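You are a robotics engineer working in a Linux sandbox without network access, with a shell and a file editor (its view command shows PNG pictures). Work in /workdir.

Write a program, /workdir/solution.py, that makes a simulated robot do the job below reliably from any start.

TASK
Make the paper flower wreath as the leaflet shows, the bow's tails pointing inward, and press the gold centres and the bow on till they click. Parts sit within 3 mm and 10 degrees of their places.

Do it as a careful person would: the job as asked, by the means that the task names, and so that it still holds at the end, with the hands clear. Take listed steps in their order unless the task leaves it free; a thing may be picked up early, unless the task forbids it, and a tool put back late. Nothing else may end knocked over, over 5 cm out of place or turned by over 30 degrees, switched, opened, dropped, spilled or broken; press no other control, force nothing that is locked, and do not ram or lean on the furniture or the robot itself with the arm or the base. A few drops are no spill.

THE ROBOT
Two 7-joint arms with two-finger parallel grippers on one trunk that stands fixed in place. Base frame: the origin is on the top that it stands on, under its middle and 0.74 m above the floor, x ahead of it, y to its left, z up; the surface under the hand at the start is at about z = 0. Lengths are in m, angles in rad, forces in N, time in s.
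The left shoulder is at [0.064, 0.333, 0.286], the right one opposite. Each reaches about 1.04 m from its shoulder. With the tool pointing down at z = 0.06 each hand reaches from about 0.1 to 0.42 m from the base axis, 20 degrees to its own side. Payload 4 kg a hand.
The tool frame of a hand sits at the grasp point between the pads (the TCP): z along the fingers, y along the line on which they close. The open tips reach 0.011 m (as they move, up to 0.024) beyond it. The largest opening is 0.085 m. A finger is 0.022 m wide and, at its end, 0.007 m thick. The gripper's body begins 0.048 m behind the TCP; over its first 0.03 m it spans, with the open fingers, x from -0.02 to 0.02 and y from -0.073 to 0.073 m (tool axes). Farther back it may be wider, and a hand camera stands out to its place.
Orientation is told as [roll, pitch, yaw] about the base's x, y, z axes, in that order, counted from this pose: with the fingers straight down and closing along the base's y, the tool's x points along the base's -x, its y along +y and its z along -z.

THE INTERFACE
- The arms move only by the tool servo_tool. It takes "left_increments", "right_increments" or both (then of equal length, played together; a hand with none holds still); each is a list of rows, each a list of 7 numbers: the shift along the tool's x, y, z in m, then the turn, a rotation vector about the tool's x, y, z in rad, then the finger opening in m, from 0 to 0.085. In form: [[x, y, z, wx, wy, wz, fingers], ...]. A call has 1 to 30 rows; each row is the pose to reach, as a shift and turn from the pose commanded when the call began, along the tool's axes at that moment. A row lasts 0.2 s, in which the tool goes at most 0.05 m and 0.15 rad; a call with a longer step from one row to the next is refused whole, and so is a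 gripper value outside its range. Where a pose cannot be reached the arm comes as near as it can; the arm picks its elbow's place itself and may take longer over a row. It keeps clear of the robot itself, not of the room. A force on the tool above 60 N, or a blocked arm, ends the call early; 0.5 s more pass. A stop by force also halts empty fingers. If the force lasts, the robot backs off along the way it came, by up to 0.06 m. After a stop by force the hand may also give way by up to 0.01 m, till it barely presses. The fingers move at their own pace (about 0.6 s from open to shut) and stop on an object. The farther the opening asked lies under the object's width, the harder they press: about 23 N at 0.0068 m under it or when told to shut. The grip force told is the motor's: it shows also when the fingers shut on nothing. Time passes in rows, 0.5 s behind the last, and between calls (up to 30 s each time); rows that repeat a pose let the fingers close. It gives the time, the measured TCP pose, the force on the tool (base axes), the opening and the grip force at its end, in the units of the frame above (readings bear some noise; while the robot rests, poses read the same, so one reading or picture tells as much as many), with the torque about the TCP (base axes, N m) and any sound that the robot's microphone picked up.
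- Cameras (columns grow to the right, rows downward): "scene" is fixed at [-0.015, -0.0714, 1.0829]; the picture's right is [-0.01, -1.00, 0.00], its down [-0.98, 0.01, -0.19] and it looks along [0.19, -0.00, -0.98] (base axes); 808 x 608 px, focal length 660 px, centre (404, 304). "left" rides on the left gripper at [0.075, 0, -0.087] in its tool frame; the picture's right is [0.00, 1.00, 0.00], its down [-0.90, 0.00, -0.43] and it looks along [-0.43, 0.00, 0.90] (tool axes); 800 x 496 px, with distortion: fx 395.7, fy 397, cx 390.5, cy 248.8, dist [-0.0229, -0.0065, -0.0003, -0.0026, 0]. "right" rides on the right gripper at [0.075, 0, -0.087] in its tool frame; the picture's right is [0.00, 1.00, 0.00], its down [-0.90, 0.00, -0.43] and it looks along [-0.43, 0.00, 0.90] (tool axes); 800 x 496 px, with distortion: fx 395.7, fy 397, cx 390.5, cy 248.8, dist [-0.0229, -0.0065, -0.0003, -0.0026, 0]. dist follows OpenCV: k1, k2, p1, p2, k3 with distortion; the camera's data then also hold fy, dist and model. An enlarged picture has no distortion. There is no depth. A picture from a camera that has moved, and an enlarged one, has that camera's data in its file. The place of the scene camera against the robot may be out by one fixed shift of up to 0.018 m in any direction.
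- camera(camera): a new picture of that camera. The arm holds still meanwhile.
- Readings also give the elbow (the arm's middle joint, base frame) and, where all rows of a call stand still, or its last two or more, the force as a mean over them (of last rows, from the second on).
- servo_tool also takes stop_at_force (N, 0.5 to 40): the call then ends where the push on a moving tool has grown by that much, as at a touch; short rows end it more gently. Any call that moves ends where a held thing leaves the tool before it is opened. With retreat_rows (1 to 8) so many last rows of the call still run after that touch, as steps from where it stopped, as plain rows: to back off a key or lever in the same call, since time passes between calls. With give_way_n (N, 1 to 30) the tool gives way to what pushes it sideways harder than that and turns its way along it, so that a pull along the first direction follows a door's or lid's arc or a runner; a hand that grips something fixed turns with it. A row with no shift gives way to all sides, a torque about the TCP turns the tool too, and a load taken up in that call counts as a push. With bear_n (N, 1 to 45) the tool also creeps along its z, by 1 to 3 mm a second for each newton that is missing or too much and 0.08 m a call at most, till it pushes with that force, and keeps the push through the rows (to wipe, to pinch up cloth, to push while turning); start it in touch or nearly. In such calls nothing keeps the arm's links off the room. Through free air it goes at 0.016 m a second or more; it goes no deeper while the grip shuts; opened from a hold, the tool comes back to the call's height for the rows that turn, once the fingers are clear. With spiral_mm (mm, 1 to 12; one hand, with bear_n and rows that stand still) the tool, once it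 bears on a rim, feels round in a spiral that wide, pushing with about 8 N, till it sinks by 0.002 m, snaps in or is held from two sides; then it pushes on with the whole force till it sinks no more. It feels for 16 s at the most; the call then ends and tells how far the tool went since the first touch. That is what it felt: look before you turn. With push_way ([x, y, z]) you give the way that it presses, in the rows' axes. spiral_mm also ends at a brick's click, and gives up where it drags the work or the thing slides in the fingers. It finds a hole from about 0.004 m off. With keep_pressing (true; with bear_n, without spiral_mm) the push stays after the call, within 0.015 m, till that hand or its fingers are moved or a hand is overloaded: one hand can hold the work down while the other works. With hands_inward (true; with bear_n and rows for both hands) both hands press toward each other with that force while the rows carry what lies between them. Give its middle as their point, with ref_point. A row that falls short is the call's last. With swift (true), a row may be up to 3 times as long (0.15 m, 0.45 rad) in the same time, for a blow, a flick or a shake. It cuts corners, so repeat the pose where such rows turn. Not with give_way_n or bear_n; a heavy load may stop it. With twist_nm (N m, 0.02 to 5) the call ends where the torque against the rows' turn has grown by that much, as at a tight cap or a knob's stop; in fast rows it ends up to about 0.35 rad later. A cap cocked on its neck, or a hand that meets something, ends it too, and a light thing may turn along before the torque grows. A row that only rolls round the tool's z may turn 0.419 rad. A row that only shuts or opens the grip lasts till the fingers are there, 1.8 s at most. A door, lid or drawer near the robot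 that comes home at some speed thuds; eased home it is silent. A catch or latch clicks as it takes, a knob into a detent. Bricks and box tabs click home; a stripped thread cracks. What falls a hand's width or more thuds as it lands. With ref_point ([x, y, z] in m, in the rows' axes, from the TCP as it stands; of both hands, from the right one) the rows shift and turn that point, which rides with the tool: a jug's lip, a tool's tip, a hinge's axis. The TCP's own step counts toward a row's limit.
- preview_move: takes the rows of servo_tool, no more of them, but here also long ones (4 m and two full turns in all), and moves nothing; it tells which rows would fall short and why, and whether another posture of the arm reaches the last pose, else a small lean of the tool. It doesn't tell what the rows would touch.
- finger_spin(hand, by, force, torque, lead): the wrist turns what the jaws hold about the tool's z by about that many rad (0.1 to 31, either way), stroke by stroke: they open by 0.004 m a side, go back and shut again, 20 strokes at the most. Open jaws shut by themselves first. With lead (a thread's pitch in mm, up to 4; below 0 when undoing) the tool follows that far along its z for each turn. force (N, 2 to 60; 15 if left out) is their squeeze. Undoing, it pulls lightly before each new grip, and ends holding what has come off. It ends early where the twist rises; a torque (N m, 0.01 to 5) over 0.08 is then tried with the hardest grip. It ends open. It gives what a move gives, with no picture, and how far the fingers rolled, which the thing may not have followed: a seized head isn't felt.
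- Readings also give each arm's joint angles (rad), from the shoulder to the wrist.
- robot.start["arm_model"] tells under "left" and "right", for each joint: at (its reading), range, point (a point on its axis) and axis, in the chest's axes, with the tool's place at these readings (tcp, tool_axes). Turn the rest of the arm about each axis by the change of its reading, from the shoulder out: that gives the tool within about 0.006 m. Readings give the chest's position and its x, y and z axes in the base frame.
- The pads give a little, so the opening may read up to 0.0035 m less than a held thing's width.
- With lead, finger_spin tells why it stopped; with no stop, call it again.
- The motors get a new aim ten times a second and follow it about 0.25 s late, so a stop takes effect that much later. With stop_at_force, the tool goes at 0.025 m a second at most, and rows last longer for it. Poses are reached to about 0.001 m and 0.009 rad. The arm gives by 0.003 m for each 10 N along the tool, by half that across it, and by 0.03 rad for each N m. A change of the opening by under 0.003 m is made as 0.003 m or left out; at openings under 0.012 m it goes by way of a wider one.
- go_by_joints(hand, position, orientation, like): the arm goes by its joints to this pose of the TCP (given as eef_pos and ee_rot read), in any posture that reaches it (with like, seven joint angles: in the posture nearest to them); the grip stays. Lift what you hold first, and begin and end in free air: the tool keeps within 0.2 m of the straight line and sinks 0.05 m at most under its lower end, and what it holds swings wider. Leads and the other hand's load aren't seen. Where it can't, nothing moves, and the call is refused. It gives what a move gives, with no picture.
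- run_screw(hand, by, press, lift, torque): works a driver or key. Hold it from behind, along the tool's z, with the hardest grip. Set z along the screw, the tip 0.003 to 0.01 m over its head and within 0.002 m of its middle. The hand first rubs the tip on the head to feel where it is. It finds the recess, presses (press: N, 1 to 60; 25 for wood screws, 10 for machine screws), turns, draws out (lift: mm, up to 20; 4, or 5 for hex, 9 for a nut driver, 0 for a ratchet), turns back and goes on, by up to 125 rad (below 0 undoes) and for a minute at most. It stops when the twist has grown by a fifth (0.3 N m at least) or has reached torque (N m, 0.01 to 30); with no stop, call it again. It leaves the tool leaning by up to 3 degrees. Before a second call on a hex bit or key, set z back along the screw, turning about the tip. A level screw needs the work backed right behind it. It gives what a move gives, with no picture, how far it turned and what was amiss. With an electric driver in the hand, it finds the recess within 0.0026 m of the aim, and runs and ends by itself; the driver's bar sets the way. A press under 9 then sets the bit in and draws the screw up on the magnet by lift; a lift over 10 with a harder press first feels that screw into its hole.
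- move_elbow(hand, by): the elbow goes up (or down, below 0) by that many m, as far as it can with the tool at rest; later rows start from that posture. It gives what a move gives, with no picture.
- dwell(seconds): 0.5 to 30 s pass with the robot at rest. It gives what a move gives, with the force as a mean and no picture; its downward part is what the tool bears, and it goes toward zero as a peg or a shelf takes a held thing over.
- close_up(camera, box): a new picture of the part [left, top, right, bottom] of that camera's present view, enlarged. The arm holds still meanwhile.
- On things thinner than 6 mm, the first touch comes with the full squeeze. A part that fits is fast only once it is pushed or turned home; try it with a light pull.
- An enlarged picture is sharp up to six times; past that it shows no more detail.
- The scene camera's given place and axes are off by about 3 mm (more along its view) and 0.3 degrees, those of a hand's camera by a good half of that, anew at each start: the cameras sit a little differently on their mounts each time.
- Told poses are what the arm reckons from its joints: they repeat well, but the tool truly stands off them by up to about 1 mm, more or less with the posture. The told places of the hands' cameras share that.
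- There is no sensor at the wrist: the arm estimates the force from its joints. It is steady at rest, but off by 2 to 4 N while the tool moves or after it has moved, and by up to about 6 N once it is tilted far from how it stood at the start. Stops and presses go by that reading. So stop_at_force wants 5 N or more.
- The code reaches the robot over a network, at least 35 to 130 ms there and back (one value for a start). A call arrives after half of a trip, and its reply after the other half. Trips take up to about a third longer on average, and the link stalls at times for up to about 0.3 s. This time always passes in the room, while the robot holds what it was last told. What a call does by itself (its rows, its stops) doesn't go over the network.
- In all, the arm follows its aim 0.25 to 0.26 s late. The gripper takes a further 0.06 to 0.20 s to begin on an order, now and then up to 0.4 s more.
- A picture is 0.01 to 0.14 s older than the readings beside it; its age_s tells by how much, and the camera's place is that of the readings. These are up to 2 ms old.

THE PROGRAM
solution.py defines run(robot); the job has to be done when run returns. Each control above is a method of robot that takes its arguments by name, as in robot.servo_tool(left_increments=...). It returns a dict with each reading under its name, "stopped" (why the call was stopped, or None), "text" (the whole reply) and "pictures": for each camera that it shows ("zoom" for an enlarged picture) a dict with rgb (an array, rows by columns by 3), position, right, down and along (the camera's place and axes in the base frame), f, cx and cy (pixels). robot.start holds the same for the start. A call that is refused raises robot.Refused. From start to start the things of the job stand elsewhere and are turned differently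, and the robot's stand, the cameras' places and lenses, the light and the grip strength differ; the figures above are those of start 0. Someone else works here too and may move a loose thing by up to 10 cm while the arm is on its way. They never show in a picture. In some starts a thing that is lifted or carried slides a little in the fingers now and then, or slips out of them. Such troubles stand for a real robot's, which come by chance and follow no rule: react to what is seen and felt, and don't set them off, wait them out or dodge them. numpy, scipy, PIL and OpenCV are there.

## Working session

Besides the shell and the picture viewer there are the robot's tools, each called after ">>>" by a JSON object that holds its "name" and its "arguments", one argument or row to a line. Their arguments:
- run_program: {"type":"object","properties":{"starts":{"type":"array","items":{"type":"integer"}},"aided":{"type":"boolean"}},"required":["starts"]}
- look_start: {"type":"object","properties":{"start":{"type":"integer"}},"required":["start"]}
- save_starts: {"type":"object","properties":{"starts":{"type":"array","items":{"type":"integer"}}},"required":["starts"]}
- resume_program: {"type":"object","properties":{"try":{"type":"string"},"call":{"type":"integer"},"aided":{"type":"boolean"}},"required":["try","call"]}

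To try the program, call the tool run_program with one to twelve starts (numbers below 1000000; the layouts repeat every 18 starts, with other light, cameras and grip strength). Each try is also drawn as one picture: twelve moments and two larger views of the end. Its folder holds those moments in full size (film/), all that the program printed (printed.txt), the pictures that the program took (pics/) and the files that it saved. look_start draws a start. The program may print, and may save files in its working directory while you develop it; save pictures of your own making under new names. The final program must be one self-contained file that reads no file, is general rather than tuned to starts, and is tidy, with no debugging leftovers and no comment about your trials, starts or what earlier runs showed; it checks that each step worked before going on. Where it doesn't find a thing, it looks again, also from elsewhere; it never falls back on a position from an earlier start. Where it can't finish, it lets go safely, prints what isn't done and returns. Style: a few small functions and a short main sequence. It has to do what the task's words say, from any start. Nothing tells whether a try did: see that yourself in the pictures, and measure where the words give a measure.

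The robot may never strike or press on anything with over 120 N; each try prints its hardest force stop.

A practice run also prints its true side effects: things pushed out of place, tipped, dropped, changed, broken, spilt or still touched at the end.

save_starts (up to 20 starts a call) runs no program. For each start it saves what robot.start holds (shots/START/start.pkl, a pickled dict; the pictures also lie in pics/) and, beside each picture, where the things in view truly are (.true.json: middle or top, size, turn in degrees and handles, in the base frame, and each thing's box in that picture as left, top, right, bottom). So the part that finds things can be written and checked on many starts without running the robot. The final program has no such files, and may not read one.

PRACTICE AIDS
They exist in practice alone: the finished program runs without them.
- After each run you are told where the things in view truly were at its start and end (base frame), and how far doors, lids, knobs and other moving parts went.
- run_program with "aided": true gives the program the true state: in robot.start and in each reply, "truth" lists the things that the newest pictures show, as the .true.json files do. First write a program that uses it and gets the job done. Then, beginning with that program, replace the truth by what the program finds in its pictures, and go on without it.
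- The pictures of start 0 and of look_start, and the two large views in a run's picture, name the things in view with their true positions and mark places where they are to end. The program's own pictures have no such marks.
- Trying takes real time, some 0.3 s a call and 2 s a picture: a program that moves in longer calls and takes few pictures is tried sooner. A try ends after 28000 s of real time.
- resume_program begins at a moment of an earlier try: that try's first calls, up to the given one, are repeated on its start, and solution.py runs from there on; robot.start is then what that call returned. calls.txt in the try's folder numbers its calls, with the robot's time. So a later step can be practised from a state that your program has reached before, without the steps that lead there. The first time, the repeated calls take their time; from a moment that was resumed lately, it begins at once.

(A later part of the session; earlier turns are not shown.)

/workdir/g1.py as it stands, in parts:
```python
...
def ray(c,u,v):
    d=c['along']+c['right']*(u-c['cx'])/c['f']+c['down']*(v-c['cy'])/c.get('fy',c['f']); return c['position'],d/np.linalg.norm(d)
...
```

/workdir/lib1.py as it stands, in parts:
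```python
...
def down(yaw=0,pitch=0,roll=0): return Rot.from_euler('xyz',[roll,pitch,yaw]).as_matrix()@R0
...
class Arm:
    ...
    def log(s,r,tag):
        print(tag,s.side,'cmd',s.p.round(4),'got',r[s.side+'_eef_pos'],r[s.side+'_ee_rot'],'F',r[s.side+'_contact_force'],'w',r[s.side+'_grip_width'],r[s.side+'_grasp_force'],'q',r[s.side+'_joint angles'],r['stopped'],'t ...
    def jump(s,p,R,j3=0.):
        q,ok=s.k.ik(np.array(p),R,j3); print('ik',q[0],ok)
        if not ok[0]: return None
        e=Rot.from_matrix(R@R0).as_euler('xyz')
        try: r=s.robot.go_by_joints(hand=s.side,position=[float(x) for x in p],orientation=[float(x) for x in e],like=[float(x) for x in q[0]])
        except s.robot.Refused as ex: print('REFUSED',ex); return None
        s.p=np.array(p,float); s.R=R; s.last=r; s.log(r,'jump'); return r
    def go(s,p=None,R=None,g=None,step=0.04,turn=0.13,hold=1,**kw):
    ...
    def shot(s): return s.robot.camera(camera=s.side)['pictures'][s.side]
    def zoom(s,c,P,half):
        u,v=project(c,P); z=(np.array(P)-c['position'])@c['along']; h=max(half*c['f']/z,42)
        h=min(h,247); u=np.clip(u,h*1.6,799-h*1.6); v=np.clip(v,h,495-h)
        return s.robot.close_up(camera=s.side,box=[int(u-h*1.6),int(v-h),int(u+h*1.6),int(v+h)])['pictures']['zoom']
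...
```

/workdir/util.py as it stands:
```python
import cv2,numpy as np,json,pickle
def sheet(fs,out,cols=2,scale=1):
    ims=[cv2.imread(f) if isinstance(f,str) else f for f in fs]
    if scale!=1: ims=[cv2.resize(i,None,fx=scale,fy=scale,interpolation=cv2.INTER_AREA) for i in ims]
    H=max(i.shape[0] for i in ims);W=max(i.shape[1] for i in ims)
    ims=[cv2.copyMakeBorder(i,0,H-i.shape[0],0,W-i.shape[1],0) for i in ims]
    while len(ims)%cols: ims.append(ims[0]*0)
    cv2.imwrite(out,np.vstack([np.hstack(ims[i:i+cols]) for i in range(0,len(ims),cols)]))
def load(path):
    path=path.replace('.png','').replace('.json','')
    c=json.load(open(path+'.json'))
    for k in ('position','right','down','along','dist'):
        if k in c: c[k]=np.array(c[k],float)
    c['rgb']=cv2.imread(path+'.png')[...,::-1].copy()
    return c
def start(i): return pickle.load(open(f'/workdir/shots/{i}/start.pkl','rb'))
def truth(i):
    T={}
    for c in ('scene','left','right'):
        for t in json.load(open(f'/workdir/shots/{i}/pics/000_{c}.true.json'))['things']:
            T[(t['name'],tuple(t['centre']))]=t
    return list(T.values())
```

```bash
cd /workdir; cat > e3.py <<'EOF'
import time
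def views(A,P,half,yaws,tag):
    P=np.array(P)
    for yaw in yaws:
        R=down(yaw)
        A.jump(P*[1,1,0]+[0,0,0.06],R)
        for dy,dx in ((-0.03,0),(0.03,0),(0,-0.045)):
            A.go(P*[1,1,0]+R@[dx,dy,-0.042],hold=3)
            c=A.last_cam=A.shot() if False else None
            cam=dict(position=A.p+R@[0.075,0,-0.087],right=R@[0,1,0],down=R@[-0.9021,0,-0.4315],along=R@[-0.4315,0,0.9021],f=395.7,cx=390.5,cy=248.8)
            A.zoom(cam,P,half); print('VIEW',tag)
def run(robot):
    L=Arm(robot,'left'); R=Arm(robot,'right')
    R.jump([0.38,-0.3,0.15],down(-0.5))
    views(R,[0.4,-0.31,0.004],0.03,(-0.5,-1.8),'large')
    views(R,[0.464,-0.419,0.004],0.034,(-0.7,-2.0),'leaf')
    views(R,[0.334,-0.485,0.006],0.036,(-0.9,-2.2),'bow')
    R.jump([0.45,-0.55,0.05],down(-1.2))
    for g in (0.085,0.066,0.056,0.046,0.03,0.015,0.0):
        R.go([0.45,-0.55,0.03],g=g,hold=4)
        R.go([0.45,-0.55,0.005],step=0.001,stop_at_force=5)
        print(robot.dwell(seconds=0.5)['text'].split('right_eef_pos')[1].split('right_joint')[0].replace('\n',' '))
    R.go([0.45,-0.55,0.06],g=0.07)
    yaw=np.radians(165-240)
    R.jump([0.464,-0.419,0.05],down(yaw))
    R.go([0.464,-0.419,0.0225],g=0.062,hold=3)
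    for g in (0.054,0.051,0.048,0.045):
        R.go(g=g,hold=4)
    R.go([0.464,-0.419,0.06]); c=R.shot(); R.zoom(c,[0.464,-0.419,0.042],0.034)
    L.jump([0.4,0.15,0.15],down(0.5))
    views(L,[0.332,0.19,0.004],0.022,(0.3,1.6),'small')
    views(L,[0.301,0.056,0.006],0.012,(0,1.3),'gold')
EOF
cat lib1.py e3.py > solution.py
```

```text
(no output)
```

>>> {"name": "run_program", "arguments": {
  "starts": [1],
  "aided": true
}}

```text
start 1: the program ran to its end; ended at 153 s after 104 calls; force stops 0; side effects: wre leaves red is still touched; picture: runs/006_start1/film.png
truly, at the start (base frame, m): wreath ring middle [0.32, -0.12, 0.012], turned -90.0 degrees; leaf rosette middle [0.131, -0.085, 0.005], turned 100.0 degrees; large white flower middle [0.075, -0.217, 0.004], turned -104.0 degrees; small white flower middle [0.486, 0.204, 0.003], turned 7.0 degrees; leaf rosette middle [0.464, -0.419, 0.005], turned 165.0 degrees; large red flower middle [0.4, -0.31, 0.004], turned 144.0 degrees; small red flower middle [0.149, -0.169, 0.003], turned 157.0 degrees; leaf rosette middle [0.155, 0.157, 0.005], turned -29.0 degrees; large blue flower middle [0.3, -0.37, 0.004], turned -88.0 degrees; small blue flower middle [0.332, 0.19, 0.003], turned -18.0 degrees; gold flower centre middle [0.137, 0.012, 0.006], turned -137.0 degrees; gold flower centre middle [0.301, 0.056, 0.006], turned 156.0 degrees; gold flower centre middle [0.449, -0.133, 0.006], turned 77.0 degrees; purple paper bow middle [0.334, -0.485, 0.006], turned 23.0 degrees; wreath leaflet middle [0.58, -0.129, 0.133], turned -93.0 degrees
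truly, at the end (base frame, m): wreath ring middle [0.32, -0.12, 0.012], turned -90.0 degrees; leaf rosette middle [0.131, -0.085, 0.005], turned 100.0 degrees; large white flower middle [0.075, -0.217, 0.004], turned -104.0 degrees; small white flower middle [0.486, 0.204, 0.003], turned 7.0 degrees; leaf rosette middle [0.464, -0.419, 0.042], turned 165.0 degrees; large red flower middle [0.4, -0.31, 0.004], turned 144.0 degrees; small red flower middle [0.149, -0.169, 0.003], turned 157.0 degrees; leaf rosette middle [0.155, 0.157, 0.005], turned -29.0 degrees; large blue flower middle [0.3, -0.37, 0.004], turned -88.0 degrees; small blue flower middle [0.332, 0.19, 0.003], turned -18.0 degrees; gold flower centre middle [0.137, 0.012, 0.006], turned -137.0 degrees; gold flower centre middle [0.301, 0.056, 0.006], turned 156.0 degrees; gold flower centre middle [0.449, -0.133, 0.006], turned 77.0 degrees; purple paper bow middle [0.334, -0.485, 0.006], turned 23.0 degrees; wreath leaflet middle [0.582, -0.124, 0.133], turned -93.0 degrees
.384, 0.555, 0.007, 2.204, -0.01, 0.38, 2.477] None t 124.5
VIEW small
ik [0.4709 0.4677 0.     2.295  0.0001 0.3791 1.0704] [ True]
jump left cmd [0.332 0.19  0.06 ] got [0.332, 0.1896, 0.06] [0.0, -0.004, 1.599] F [0.2, 1.3, 0.6] w 0.085 0.1 q [0.478, 0.468, 0.005, 2.293, 0.0, 0.382, 1.068] None t 129.5
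go left cmd [0.362  0.1909 0.042 ] got [0.3615, 0.1912, 0.0421] [0.0, -0.004, 1.599] F [-0.9, 0.9, 0.7] w 0.085 0.2 q [0.429, 0.548, -0.002, 2.225, 0.009, 0.372, 1.103] None t 130.8
VIEW small
go left cmd [0.302  0.1891 0.042 ] got [0.302, 0.1897, 0.0424] [0.0, -0.004, 1.599] F [0.3, 0.2, 1.0] w 0.085 0.0 q [0.527, 0.496, 0.005, 2.388, 0.002, 0.26, 1.019] None t 132.6
VIEW small
go left cmd [0.3307 0.235  0.042 ] got [0.3305, 0.2352, 0.0422] [0.0, -0.004, 1.599] F [-1.4, 0.4, 0.5] w 0.085 0.1 q [0.318, 0.503, -0.024, 2.365, 0.052, 0.276, 1.154] None t 134.3
VIEW small
ik [0.8455 0.5408 0.     2.1095 0.0001 0.4914 2.2958] [ True]
jump left cmd [0.301 0.056 0.06 ] got [0.3007, 0.0558, 0.0596] [0.0, -0.002, -0.002] F [0.0, 0.7, 0.7] w 0.085 0.1 q [0.853, 0.541, 0.009, 2.11, -0.005, 0.49, 2.302] None t 138.4
go left cmd [0.301 0.026 0.042] got [0.301, 0.0261, 0.0418] [0.0, -0.002, 0.0] F [0.9, 1.4, 1.5] w 0.085 0.0 q [0.92, 0.613, 0.03, 2.047, -0.033, 0.482, 2.276] None t 139.8
VIEW gold
go left cmd [0.301 0.086 0.042] got [0.3008, 0.086, 0.0417] [0.0, -0.002, 0.0] F [-0.7, -0.4, 1.7] w 0.085 0.1 q [0.791, 0.56, 0.002, 2.194, 0.0, 0.387, 2.353] None t 141.6
VIEW gold
go left cmd [0.346 0.056 0.042] got [0.3462, 0.0558, 0.0422] [0.0, -0.002, 0.0] F [-0.8, 1.2, 1.3] w 0.085 0.0 q [0.771, 0.621, 0.012, 2.019, -0.012, 0.499, 2.393] None t 143.3
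VIEW gold
ik [0.8457 0.5409 0.     2.1094 0.0001 0.4915 0.9957] [ True]
jump left cmd [0.301 0.056 0.06 ] got [0.301, 0.0557, 0.0598] [0.002, -0.004, 1.304] F [0.6, 1.3, 0.8] w 0.085 0.0 q [0.834, 0.543, -0.019, 2.107, 0.024, 0.496, 0.967] None t 148.3
go left cmd [0.3299 0.048  0.042 ] got [0.3298, 0.0478, 0.0419] [0.002, -0.004, 1.304] F [-1.8, 1.2, 1.6] w 0.085 0.1 q [0.789, 0.618, -0.024, 2.033, 0.033, 0.492, 1.0] None t 149.7
VIEW gold
go left cmd [0.2721 0.064  0.042 ] got [0.2721, 0.0641, 0.0421] [0.002, -0.004, 1.304] F [-0.2, 0.8, -0.8] w 0.085 0.0 q [0.881, 0.559, -0.019, 2.197, 0.031, 0.387, 0.911] None t 151.4
VIEW gold
go left cmd [0.313  0.0994 0.042 ] got [0.3127, 0.0998, 0.0418] [0.002, -0.004, 1.304] F [0.9, -0.3, 1.0] w 0.085 0.1 q [0.705, 0.562, -0.042, 2.192, 0.065, 0.391, 1.037] None t 153.1
VIEW gold
```

```bash
cd /workdir; d=$(ls -d runs/* | tail -1); echo $d; grep -v "^ik" $d/printed.txt | sed -n '/0.45 -0.55/,/^jump left/p' | sed 's/ q \[[^]]*\]//' | cut -c1-260; ls $d/pics/*.png | xargs -n1 basename | tr '\n' ' '
```

```text
runs/006_start1
jump right cmd [ 0.45 -0.55  0.05] got [0.4501, -0.5498, 0.0499] [-0.003, 0.0, -1.201] F [0.1, -0.7, -0.4] w 0.085 0.0 None t 61.2
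go right cmd [ 0.45 -0.55  0.03] got [0.4496, -0.5501, 0.0301] [-0.004, 0.0, -1.203] F [0.9, 0.1, 0.0] w 0.085 0.0 None t 62.8
go right cmd [ 0.45  -0.55   0.005] got [0.4504, -0.5501, 0.0108] [0.0, 0.0, -1.201] F [1.0, 0.3, 0.7] w 0.085 0.1 stopped in row 23 (right hand): the force on the tool changed by as much as was asked; the commanded pose now lies on the row's line, as far alon
: [0.4504, -0.55, 0.0108] right_ee_rot: [0.0, 0.0, -1.202] right_contact_force: [1.2, 0.1, 0.5] right_mean force: [1.17, 0.13, 0.46] right_ft_torque: [-0.08, 0.16, 0.11] right_grip_width: 0.085 right_grasp_force: 0.1 
go right cmd [ 0.45 -0.55  0.03] got [0.4493, -0.5504, 0.0293] [0.0, 0.0, -1.202] F [1.5, 0.7, -0.6] w 0.0663 0.0 None t 70.7
go right cmd [ 0.45  -0.55   0.005] got [0.4494, -0.55, 0.0173] [0.0, 0.0, -1.202] F [0.8, 0.6, 0.6] w 0.0663 0.0 stopped in row 16 (right hand): the force on the tool changed by as much as was asked; the commanded pose now lies on the row's line, as far along
: [0.4496, -0.5501, 0.0173] right_ee_rot: [0.0, 0.0, -1.201] right_contact_force: [1.1, 0.7, 0.3] right_mean force: [1.11, 0.6, 0.34] right_ft_torque: [-0.14, 0.22, 0.23] right_grip_width: 0.0663 right_grasp_force: 0.3 
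go right cmd [ 0.45 -0.55  0.03] got [0.4499, -0.5501, 0.0296] [0.0, 0.0, -1.201] F [0.7, 0.0, -0.7] w 0.0566 0.0 None t 77.2
go right cmd [ 0.45  -0.55   0.005] got [0.4504, -0.5503, 0.0197] [0.0, 0.0, -1.201] F [0.7, -0.4, 0.8] w 0.0566 0.1 stopped in row 14 (right hand): the force on the tool changed by as much as was asked; the commanded pose now lies on the row's line, as far al
: [0.4506, -0.5503, 0.0197] right_ee_rot: [0.0, 0.0, -1.201] right_contact_force: [0.9, -0.3, 0.6] right_mean force: [0.89, -0.28, 0.54] right_ft_torque: [-0.02, 0.35, 0.19] right_grip_width: 0.0566 right_grasp_force: 0.1 
go right cmd [ 0.45 -0.55  0.03] got [0.4497, -0.5497, 0.0302] [0.0, 0.0, -1.201] F [1.0, 0.3, -0.8] w 0.0464 0.1 None t 83.3
go right cmd [ 0.45  -0.55   0.005] got [0.4502, -0.5499, 0.0216] [0.0, 0.0, -1.201] F [0.5, -0.4, 0.3] w 0.0464 0.1 stopped in row 12 (right hand): the force on the tool changed by as much as was asked; the commanded pose now lies on the row's line, as far al
: [0.4503, -0.5499, 0.0215] right_ee_rot: [0.0, 0.0, -1.201] right_contact_force: [0.7, -0.4, 0.1] right_mean force: [0.64, -0.36, 0.08] right_ft_torque: [-0.01, 0.24, 0.13] right_grip_width: 0.0464 right_grasp_force: 0.0 
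go right cmd [ 0.45 -0.55  0.03] got [0.4498, -0.5495, 0.0297] [-0.002, 0.001, -1.201] F [0.6, -0.5, -0.8] w 0.0304 0.1 None t 88.9
go right cmd [ 0.45  -0.55   0.005] got [0.4498, -0.5497, 0.0234] [-0.002, 0.001, -1.201] F [0.5, -0.1, 0.7] w 0.0304 0.1 stopped in row 10 (right hand): the force on the tool changed by as much as was asked; the commanded pose now lies on the row's line, as f
: [0.45, -0.5498, 0.0234] right_ee_rot: [-0.002, 0.001, -1.201] right_contact_force: [0.7, -0.2, 0.3] right_mean force: [0.66, -0.15, 0.37] right_ft_torque: [-0.13, 0.21, 0.11] right_grip_width: 0.0304 right_grasp_force: 0.1 
go right cmd [ 0.45 -0.55  0.03] got [0.4497, -0.5495, 0.0294] [-0.002, 0.001, -1.201] F [0.9, -0.1, -0.9] w 0.0152 0.1 None t 94.2
go right cmd [ 0.45  -0.55   0.005] got [0.45, -0.5497, 0.0242] [-0.002, 0.001, -1.201] F [1.0, 0.5, 0.1] w 0.0152 0.0 stopped in row 10 (right hand): the force on the tool changed by as much as was asked; the commanded pose now lies on the row's line, as far 
: [0.4502, -0.5497, 0.0242] right_ee_rot: [-0.002, 0.001, -1.201] right_contact_force: [1.2, 0.3, -0.2] right_mean force: [1.19, 0.42, -0.14] right_ft_torque: [-0.09, 0.2, 0.1] right_grip_width: 0.0152 right_grasp_force: 0.1 
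go right cmd [ 0.45 -0.55  0.03] got [0.4494, -0.5504, 0.0294] [-0.002, 0.001, -1.201] F [1.1, 0.5, -0.3] w 0.0 25.9 None t 99.4
go right cmd [ 0.45  -0.55   0.005] got [0.4498, -0.5508, 0.0237] [-0.002, 0.001, -1.201] F [1.1, 0.3, 1.3] w 0.0 26.0 stopped in row 10 (right hand): the force on the tool changed by as much as was asked; the commanded pose now lies on the row's line, as far 
: [0.4499, -0.5508, 0.0237] right_ee_rot: [-0.002, 0.0, -1.201] right_contact_force: [1.3, 0.2, 0.9] right_mean force: [1.22, 0.21, 0.92] right_ft_torque: [-0.11, 0.15, 0.08] right_grip_width: 0.0 right_grasp_force: 25.5 
go right cmd [ 0.45 -0.55  0.06] got [0.4501, -0.5492, 0.0601] [0.002, -0.002, -1.201] F [0.1, 0.7, -0.1] w 0.0698 0.1 None t 104.0
jump right cmd [ 0.464 -0.419  0.05 ] got [0.4636, -0.4185, 0.05] [-0.002, 0.0, -1.304] F [-0.4, 0.0, -0.1] w 0.0698 0.1 None t 105.8
go right cmd [ 0.464  -0.419   0.0225] got [0.4635, -0.4189, 0.0226] [0.0, 0.0, -1.312] F [0.5, -0.5, -0.4] w 0.062 0.1 None t 107.2
go right cmd [ 0.464  -0.419   0.0225] got [0.4635, -0.4189, 0.0226] [0.0, 0.0, -1.312] F [0.5, -0.5, -0.4] w 0.0538 0.0 None t 109.0
go right cmd [ 0.464  -0.419   0.0225] got [0.4635, -0.4189, 0.0226] [0.0, 0.0, -1.312] F [0.5, -0.4, -0.3] w 0.0511 0.1 None t 110.6
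go right cmd [ 0.464  -0.419   0.0225] got [0.4635, -0.4189, 0.0227] [0.0, 0.0, -1.312] F [0.4, -0.4, 0.3] w 0.0507 6.9 None t 112.2
go right cmd [ 0.464  -0.419   0.0225] got [0.4635, -0.4189, 0.0228] [0.0, 0.0, -1.312] F [0.5, -0.3, 0.0] w 0.0507 16.2 None t 114.0
go right cmd [ 0.464 -0.419  0.06 ] got [0.4644, -0.4188, 0.0604] [0.0, 0.0, -1.312] F [0.5, -0.1, -0.9] w 0.0507 16.2 None t 115.0
jump left cmd [0.4  0.15 0.15] got [0.4004, 0.1502, 0.1505] [-0.002, 0.0, 0.499] F [0.0, 0.5, 1.2] w 0.085 0.0 None t 117.7
000_left.png 000_right.png 000_scene.png 005_zoom.png 007_zoom.png 009_zoom.png 013_zoom.png 015_zoom.png 017_zoom.png 021_zoom.png 023_zoom.png 025_zoom.png 029_zoom.png 031_zoom.png 033_zoom.png 037_zoom.png 039_zoom.png 041_zoom.png 045_zoom.png 047_zoom.png 050_zoom.png 090_right.png 091_zoom.png 096_zoom.png 098_zoom.png 100_zoom.png 104_zoom.png 106_zoom.png 108_zoom.png 112_zoom.png 114_zoom.png 116_zoom.png 120_zoom.png 122_zoom.png 124_zoom.png 
```

```bash
cd /workdir; python3 -c "
from util import *
d='runs/006_start1/pics/'
sheet([d+n+'.png' for n in ('090_right','091_zoom','005_zoom','037_zoom','096_zoom','100_zoom')],'v/a.png',2,0.9)
"
```

```text
(no output)
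```

View /workdir/v/a.png

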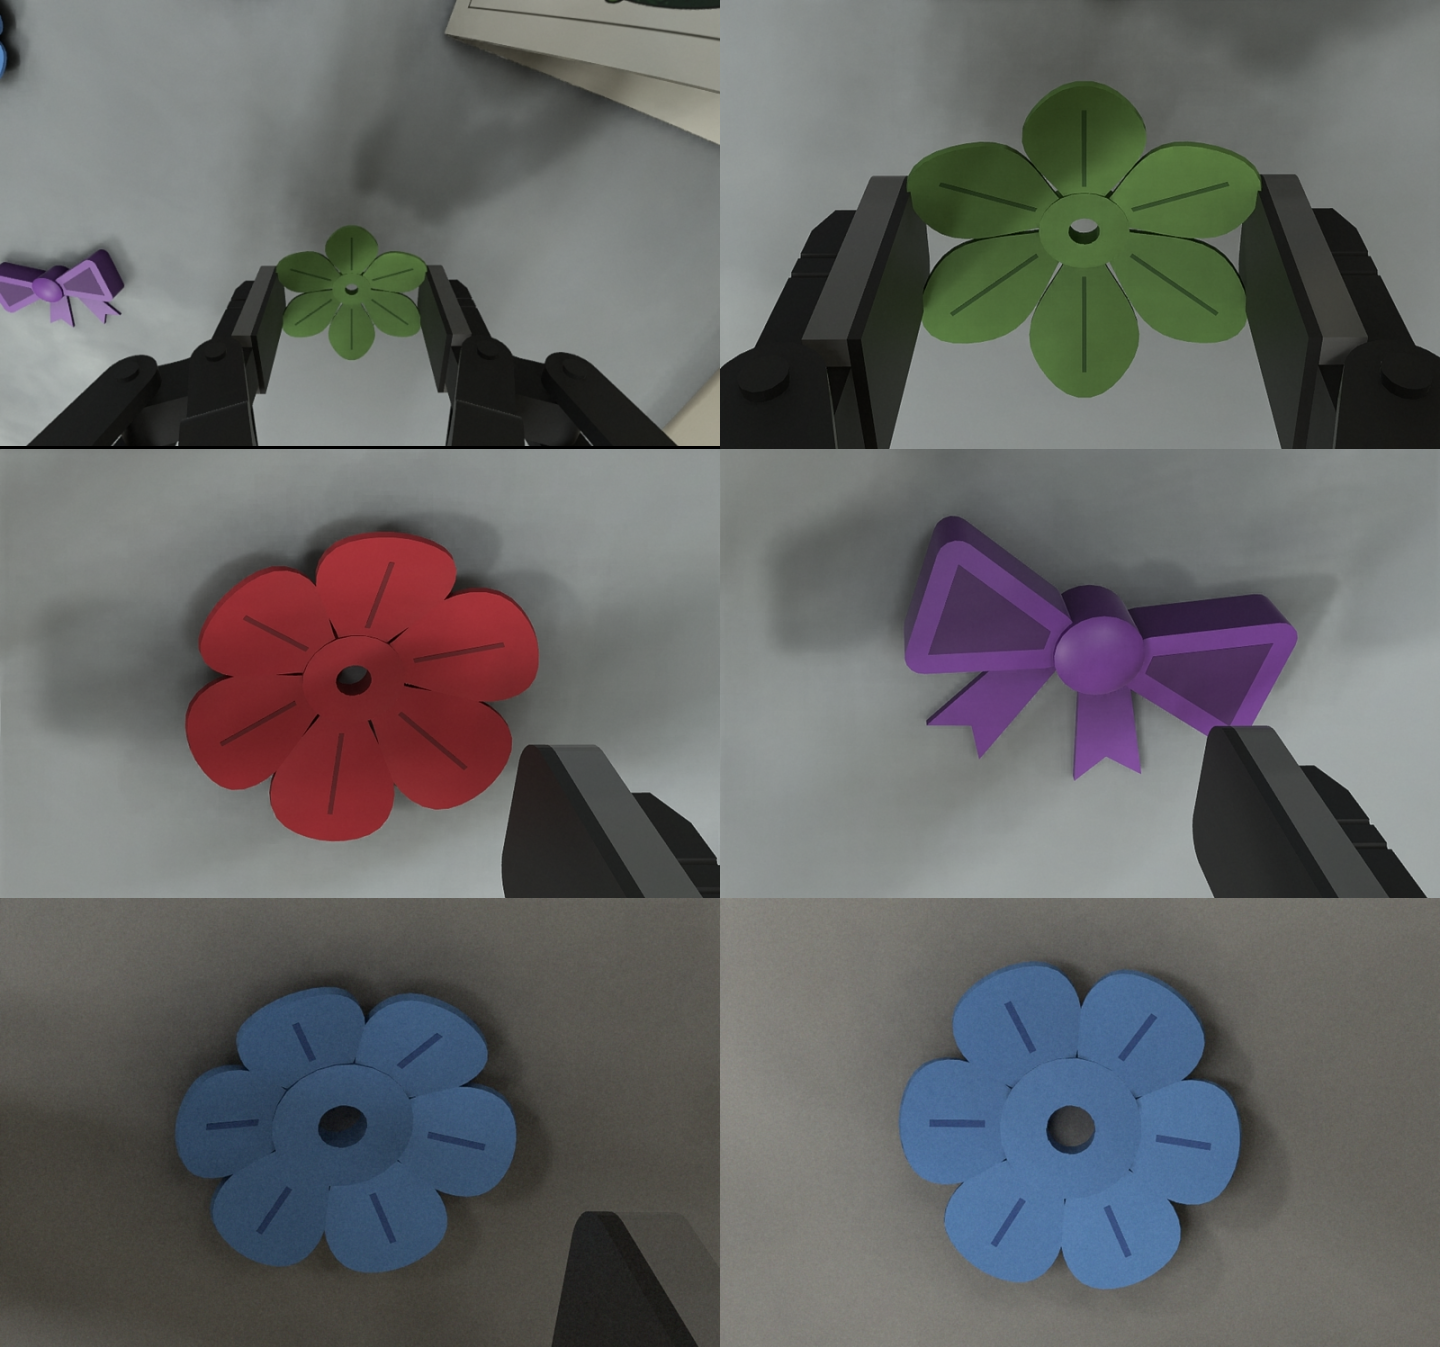

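```bash
cd /workdir; cat > cal1.py <<'EOF'
from util import *
from scipy.optimize import least_squares
from scipy.ndimage import map_coordinates
from scipy.spatial.transform import Rotation as Rot
np.set_printoptions(precision=4,suppress=True,linewidth=200)
d='runs/006_start1/pics/'
sets={'large':(['005','007','009','013','015','017'],[0.4,-0.31],144,[8.5,3.4,19.5,6.6,0.55]),
'leaf':(['021','023','025','029','031','033'],[0.464,-0.419],165,[8.5,3.4,23.5,7.6,0.55]),
'small':(['096','098','100','104','106','108'],[0.332,0.19],-18,[8.3,3.4,13.5,5,0.55])}
def proj(c,P):
    q=P-c['position']; z=q@c['along']
    return np.stack([c['cx']+c['f']*(q@c['right'])/z,c['cy']+c.get('fy',c['f'])*(q@c['down'])/z],-1)
def veins(m):
    r1,z1,r2,z2,w=np.array(m)*1e-3; P=[];T=[];N=[]
    for k in range(6):
        R=Rot.from_euler('z',k*np.pi/3).as_matrix(); a=np.array([r1,0,z1]);b=np.array([r2,0,z2]);t=(b-a)/np.linalg.norm(b-a);y=np.array([0,1.,0])
        for s in np.linspace(.12,.88,5):
            for sg in (1,-1): P.append(R@(a+(b-a)*s+sg*w/2*y));T.append(R@t);N.append(R@y*sg)
        for rep in range(2):
            P+= [R@a,R@b];T+=[R@y,R@y];N+=[-R@t,R@t]
    return np.array(P),np.array(T),np.array(N)
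def search(c,P,T,N,rng):
    p=proj(c,P);t=proj(c,P+1e-4*T)-p;n=t[:,::-1]*[1,-1];n/=np.linalg.norm(n,axis=1,keepdims=True);n*=np.sign((n*(proj(c,P+1e-4*N)-p)).sum(1))[:,None]
    o=np.arange(-rng-1,rng+1.01,0.25);xy=p[:,None]+o[None,:,None]*n[:,None]
    v=map_coordinates(c['L'],[xy[...,1],xy[...,0]],order=3,prefilter=False);g=v[:,8:]-v[:,:-8];k=g.argmax(1)
    return p+o[4:-4][k][:,None]*n,n,g.max(1)
def pose(x,P): return Rot.from_rotvec([x[3],x[4],0]).apply(Rot.from_euler('z',x[5]).apply(P))+x[:3]
if __name__=='__main__':
  for name,(ns,xy,yaw,m) in sets.items():
    C=[load(d+n+'_zoom') for n in ns]; X=[]
    for c in C:
        c['L']=cv2.GaussianBlur(np.log(c['rgb'].astype('f4').sum(2)+10),(0,0),0.8)
        bh=cv2.GaussianBlur(np.minimum(cv2.morphologyEx(c['L'],cv2.MORPH_BLACKHAT,np.ones((13,13))),0.15),(0,0),2.5)
        P,T,N=veins(m);best=(-1,)
        for dx in np.arange(-4,4,.5):
            for dy in np.arange(-4,4,.5):
                for a in (-2,0,2):
                    x=np.array([xy[0]+dx/1e3,xy[1]+dy/1e3,0,0,0,np.radians(yaw+a)]);p=proj(c,pose(x,P)).astype(int)
                    s=bh[p[:,1].clip(0,495),p[:,0].clip(0,799)].mean()
                    if s>best[0]:best=(s,x)
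        X.append(best[1])
    X=np.array(X);m=np.array(m,float)
    # per view: free position/tilt, first
    for rng in (12,8,5,3,3):
        P,T,N=veins(m);F=[search(c,pose(x,P),pose(x,T)-x[:3],pose(x,N)-x[:3],rng) for c,x in zip(C,X)]
        def res(v):
            mm=np.array([v[0],m[1],v[1],v[2],v[3]]);P=veins(mm)[0];Y=v[4:].reshape(-1,6)
            r=[((proj(c,pose(x,P))-f[0])*f[1]).sum(1) for c,x,f in zip(C,Y,F)]
            # same place for the three views of one yaw (0.15 mm), level
            r+=[(Y[i,:3]-Y[i//3*3:i//3*3+3,:3].mean(0))/0.0003 for i in range(6)]+[Y[:,3:5].ravel()/0.02]
            return np.concatenate(r)
        s=least_squares(res,np.r_[m[[0,2,3,4]],X.ravel()],loss='soft_l1',f_scale=0.5,x_scale=np.r_[[1]*4,[1e-3,1e-3,1e-3,.01,.01,.01]*6])
        m[[0,2,3,4]]=s.x[:4];X=s.x[4:].reshape(-1,6)
    print(name,m,'med res',np.median(np.abs(s.fun)));print(X*[1e3,1e3,1e3,57.3,57.3,57.3])
    pickle.dump((m,X),open(f'v/{name}.pkl','wb'))
    # rectified on the petal cone
    g=np.arange(-32,32,0.08)/1e3;U,V=np.meshgrid(g,-g);r=np.hypot(U,V)*1e3;Z=np.maximum(3,m[1]+(r-m[0])*(m[3]-m[1])/(m[2]-m[0]))/1e3
    p=proj(C[2],pose(X[2],np.stack([U,V,Z],-1).reshape(-1,3))).reshape(len(g),len(g),2).astype('f4')
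    im=cv2.remap(C[2]['rgb'][...,::-1].copy(),p[...,0],p[...,1],cv2.INTER_LINEAR)
    for rr in range(5,31,5): cv2.circle(im,(400,400),int(rr/0.08),(0,255,255),1)
    cv2.imwrite(f'v/{name}.png',im)
  sheet([cv2.imread(f'v/{n}.png')[100:700,300:] for n in sets],'v/a.png',3)
EOF
python3 cal1.py
```

```text
large [ 8.4842  3.4    19.9295  6.8912  0.7464] med res 0.19461507201232436
[[ 402.171  -310.9039    0.0748   -0.2259   -0.0513  144.3811]
 [ 402.2545 -310.874     0.0273   -0.2486   -0.0484  144.3712]
 [ 402.0717 -310.8322    0.0122   -0.2326   -0.0858  144.3671]
 [ 399.9421 -311.54      0.046    -0.1454    0.0673  144.364 ]
 [ 400.0494 -311.7076    0.1506   -0.1251    0.1672  144.3826]
 [ 399.8084 -311.5343   -0.1355   -0.0427    0.0223  144.3943]]
leaf [ 8.4878  3.4    23.9643  8.1436  0.7274] med res 0.07179128443403104
[[ 465.4449 -420.2905    0.0889   -0.1704   -0.0654  164.8635]
 [ 465.5755 -420.4905    0.2386   -0.2868    0.0377  164.8024]
 [ 465.3127 -420.6239   -0.0477   -0.1237   -0.0262  164.8453]
 [ 463.4429 -421.0429    0.0351   -0.0593    0.0464  164.8771]
 [ 463.5838 -421.0784   -0.0057   -0.0303    0.0849  164.8436]
 [ 463.207  -420.9232   -0.0438   -0.0467    0.0321  164.8441]]
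small [ 8.4959  3.4    13.832   5.0071  0.7234] med res 0.1444033856336494
[[332.7541 189.033   -0.2486  -0.158   -0.0724 -17.8285]
 [332.631  188.8823  -0.237   -0.174   -0.1318 -17.8379]
 [332.7388 189.0298   0.0085  -0.1686  -0.1298 -17.8505]
 [333.0274 190.3757  -0.3685  -0.1533  -0.1327 -17.8375]
 [333.1119 190.2142  -0.3704  -0.146   -0.1129 -17.8503]
 [332.8362 190.3953  -0.2136  -0.0279  -0.0712 -17.8165]]
```

View /workdir/v/a.png

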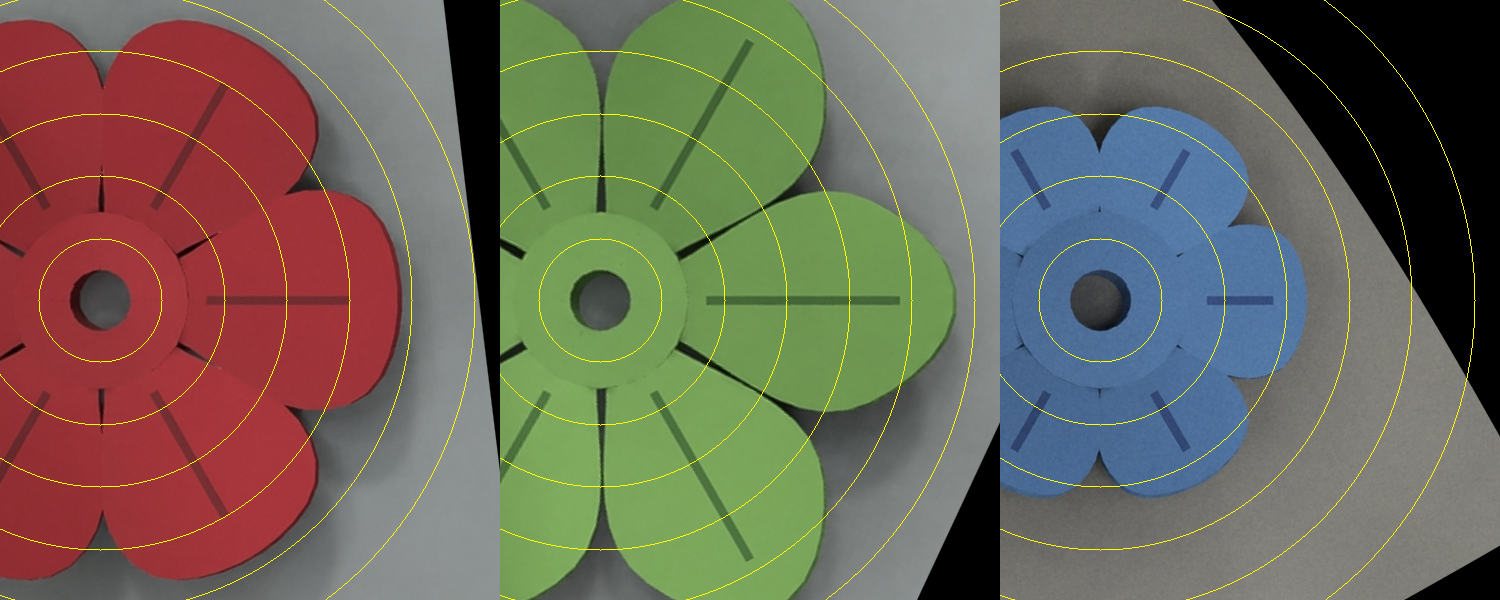

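```bash
cd /workdir; cat > cal2.py <<'EOF'
from cal1 import *
for name in sets:
    m,X=pickle.load(open(f'v/{name}.pkl','rb')); C=[load(d+n+'_zoom') for n in sets[name][0]]
    out=[]
    for phi in (0,5,10,15,20,25,28):
        rs=[]
        for k in range(6):
          for sg in (1,-1):
            r=np.arange(10,31,0.05);a=np.radians(60*k+sg*phi)
            P=np.stack([r*np.cos(a),r*np.sin(a),3.4+(r-8.5)*.305],1)/1e3
            p=proj(C[2],pose(X[2],P));im=C[2]['rgb'].astype('f4');s=(im.max(2)-im.min(2))/(im.max(2)+1)
            v=map_coordinates(s,[p[:,1],p[:,0]],order=1);rs.append(r[np.nonzero(v>0.6*np.median(v[:40]))[0][-1]])
        out.append(round(float(np.percentile(rs,35)),2))
    # hole rim height
    zs=[]
    for c,x in zip(C,X):
        if c is C[2] or c is C[5]: continue
        L=cv2.GaussianBlur(np.log(c['rgb'].astype('f4').sum(2)+10),(0,0),0.8);a=np.linspace(0,6.28,60);best=[]
        Z=np.arange(1.5,4.5,0.05)
        for z in Z:
            f=lambda r:(lambda p:map_coordinates(L,[p[:,1],p[:,0]],order=1))(proj(c,pose(x,np.stack([r*np.cos(a),r*np.sin(a),z+0*a],1)/1e3)))
            best.append(np.abs(f(2.5)-f(2.3)).mean())
        zs.append(round(Z[np.argmax(best)],2))
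    print(name,out,zs)
c=load(d+'041_zoom'); ims=[]
for z in (0.009,0.001):
    g=np.arange(-36,36,0.1)/1e3;U,V=np.meshgrid(g,-g)
    p=proj(c,pose(np.array([0.3345,-0.486,0,0,0,np.radians(23)]),np.stack([U,V,0*U+z],-1).reshape(-1,3))).reshape(len(g),len(g),2).astype('f4')
    im=cv2.remap(c['rgb'][...,::-1].copy(),p[...,0],p[...,1],cv2.INTER_LINEAR)
    for k in range(10,720,50): im[k,::2]=255;im[::2,k]=255
    ims.append(im)
sheet(ims,'v/a.png',2)
EOF
python3 cal2.py
```

```text
large [23.75, 23.65, 23.49, 23.09, 22.19, 20.34, 18.63] [np.float64(3.05), np.float64(3.05), np.float64(3.05), np.float64(3.05)]
leaf [28.24, 27.8, 26.65, 25.0, 23.14, 20.69, 18.67] [np.float64(3.05), np.float64(3.05), np.float64(3.05), np.float64(3.0)]
small [16.58, 16.54, 16.34, 16.04, 15.49, 14.15, 13.0] [np.float64(3.05), np.float64(3.05), np.float64(3.05), np.float64(3.05)]
```

View /workdir/v/a.png

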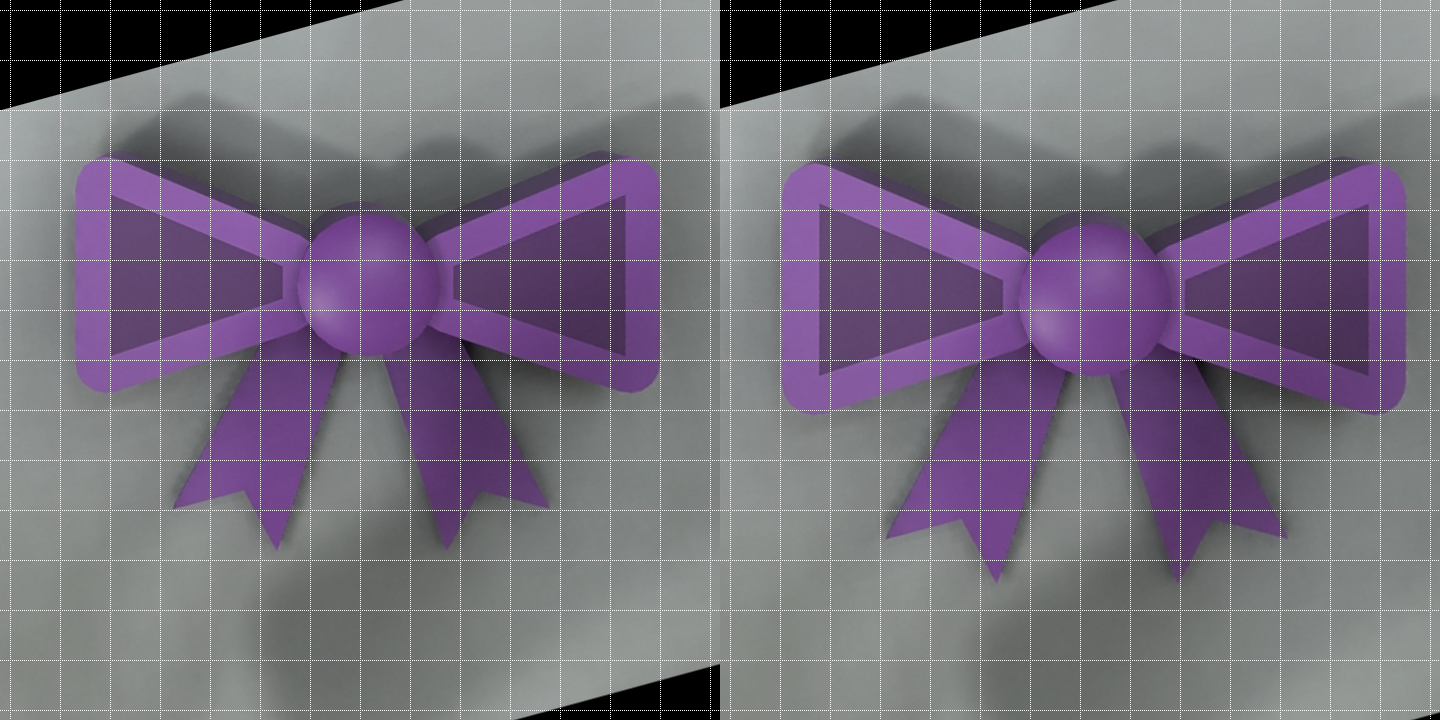

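```bash
cd /workdir; cat > cal3.py <<'EOF'
from cal1 import *
C=[load(d+n+'_zoom') for n in ('037','039','041','045','047','050')]
def trap(m):
    xi,h,xo,y0,y1,z=np.array(m)*1e-3;P=[];T=[];N=[]
    for sg in (1,-1):
        V=np.array([[sg*xi,-h,z],[sg*xo,y0,z],[sg*xo,y1,z],[sg*xi,h,z]])
        for i in range(4):
            a,b=V[i],V[(i+1)%4];t=(b-a)/np.linalg.norm(b-a);n=np.array([t[1],-t[0],0])*sg
            for s in np.linspace(.2,.8,5): P.append(a+(b-a)*s);T.append(t);N.append(n)
    return np.array(P),np.array(T),np.array(N)
m=np.array([8.5,1.6,25.7,-7.2,8.9,9]);X=[]
for c in C:
    c['L']=cv2.GaussianBlur(np.log(c['rgb'].astype('f4').sum(2)+10),(0,0),0.8)
    P,T,N=trap(m);best=(-9,)
    for dx in np.arange(-5,5,.5):
        for dy in np.arange(0,12,.5):
            x=np.array([0.3345,-0.486,0,0,0,np.radians(23)]);x[:3]=pose(x,np.array([[dx,dy,0]])/1e3)[0]
            f=lambda Q:(lambda p:c['L'][p[:,1].clip(0,495),p[:,0].clip(0,799)])(proj(c,pose(x,Q)).astype(int))
            s=np.clip(f(P+N*.0006)-f(P-N*.0006),-.2,.2).mean()
            if s>best[0]:best=(s,x)
    X.append(best[1])
X=np.array(X)
for rng in (10,6,4,3,3):
    P,T,N=trap(m);F=[search(c,pose(x,P),pose(x,T)-x[:3],pose(x,N)-x[:3],rng) for c,x in zip(C,X)]
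    def res(v):
        P=trap(np.r_[v[:5],9])[0];Y=v[5:].reshape(-1,6)
        r=[((proj(c,pose(x,P))-f[0])*f[1]).sum(1) for c,x,f in zip(C,Y,F)]
        r+=[(Y[i,:3]-Y[i//3*3:i//3*3+3,:3].mean(0))/0.0003 for i in range(6)]+[Y[:,3:5].ravel()/0.02]
        return np.concatenate(r)
    s=least_squares(res,np.r_[m[:5],X.ravel()],loss='soft_l1',f_scale=0.5,x_scale=np.r_[[1]*5,[1e-3,1e-3,1e-3,.01,.01,.01]*6])
    m[:5]=s.x[:5];X=s.x[5:].reshape(-1,6)
print(m,np.median(np.abs(s.fun)));print(X*[1e3,1e3,1e3,57.3,57.3,57.3])
ims=[];a=np.linspace(0,6.28,50)
for c,x in list(zip(C,X))[0:6:2]:
    im=c['rgb'][...,::-1].copy();im=np.clip(im*1.5,0,255).astype('u1');im=cv2.resize(im,None,fx=2,fy=2)
    zb=-x[2]*1e3
    for r,z in ((7,zb),(7,10.5),):
        for p in proj(c,pose(x,np.stack([r*np.cos(a),r*np.sin(a),z+0*a],1)/1e3)): cv2.circle(im,tuple(np.round(p*2+.5).astype(int)),1,(0,255,255),-1)
    for q in [(29.2,0),(29.2,9),(29.2,-7),(16,9.2),(16,-7.7),(19.3,-24.3),(9,-29),(12.5,-22.3),(2.5,-9),(10,-6.5)]:
      for sg in (1,-1):
        p=proj(c,pose(x,np.array([[q[0]*sg,q[1],9 if q[0]>15 and q[1]>-10 else zb+1.2]])/1e3))[0];cv2.circle(im,tuple(np.round(p*2+.5).astype(int)),2,(0,255,0),-1)
    u,v=(proj(c,x[None,:3])[0]*2).astype(int);ims.append(im[max(v-330,0):v+450,max(u-480,0):u+480])
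# gold
G=[load(d+n+'_zoom') for n in ('112','114','116','120','122','124')]
ims.append(cv2.resize(np.clip(G[0]['rgb'][100:400,220:580,::-1]*1.5,0,255).astype('u1'),None,fx=2.5,fy=2.5))
sheet(ims,'v/a.png',2,0.8)
EOF
python3 cal3.py
```

```text
[ 8.4146  1.6097 25.4606 -7.2836  8.7144  9.    ] 0.05570212071915352
[[ 331.9105 -478.2541    1.2772   -0.3071   -0.0361   22.9894]
 [ 332.2586 -478.3013    1.5125   -0.4801    0.1371   22.8215]
 [ 331.9603 -478.3238    1.3899    0.0635   -0.0294   22.9919]
 [ 330.2637 -478.2883    1.1866   -0.2079    0.2817   22.8034]
 [ 330.0848 -478.3168    1.1731    0.3721    0.4074   22.9096]
 [ 329.9127 -478.0649    1.0846   -0.3002    0.1957   22.9008]]
```

View /workdir/v/a.png

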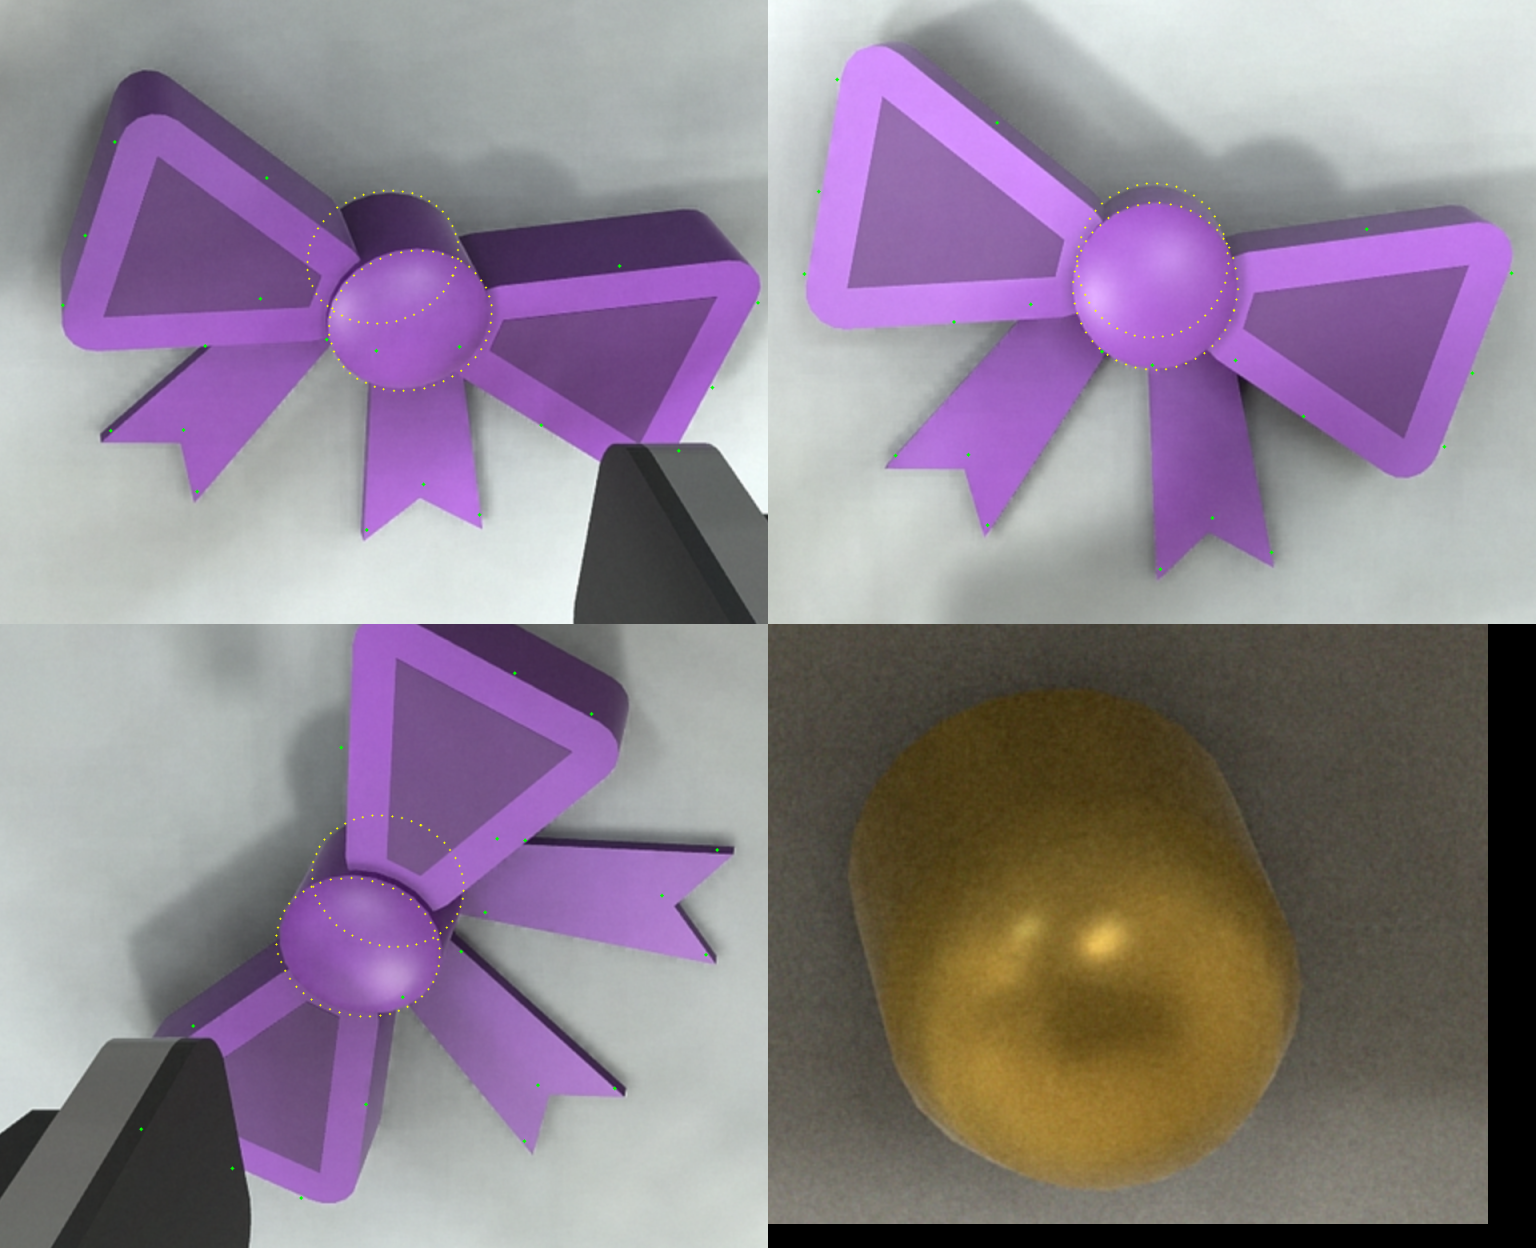

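```bash
cd /workdir; cat > g2.py <<'EOF'
from g1 import *
from cal1 import proj
d='runs/003_start1/pics/'
def on(c,u,v,z): o,r=ray(c,u,v); return o+r*(z-o[2])/r[2]
a=on(load(d+'005_zoom'),43,157,0.265);b=on(load(d+'007_zoom'),135,524,0.002);c=on(load(d+'008_zoom'),687,446,0.002)
print(a,b,c,np.linalg.norm(b-c));u=(c-b)/np.linalg.norm(c-b);v=a-b;print(v@u,np.linalg.norm(v),np.degrees(np.arcsin(v[2]/np.linalg.norm(v))),(b+c)/2);v-=u*(v@u);v/=np.linalg.norm(v)
cam=load(d+'004_scene')
U,V=np.meshgrid(np.arange(-0.25,0.25,0.0005),np.arange(0.33,-0.02,-0.0005))
P=(b+c)/2+U[...,None]*u+V[...,None]*v;p=proj(cam,P).astype('f4')
im=cv2.remap(cam['rgb'][...,::-1].copy(),p[...,0],p[...,1],cv2.INTER_CUBIC)
im[60::100,::3]=(255,0,0);im[::3,::100]=(255,0,0)
cv2.imwrite('v/a.png',im)
EOF
python3 g2.py
```

```text
[0.647  0.0764 0.265 ] [0.4999 0.0833 0.002 ] [ 0.4788 -0.3355  0.002 ] 0.419361068551777
-0.0005221344353868757 0.3014370030507086 60.74899578488549 [ 0.4894 -0.1261  0.002 ]
```

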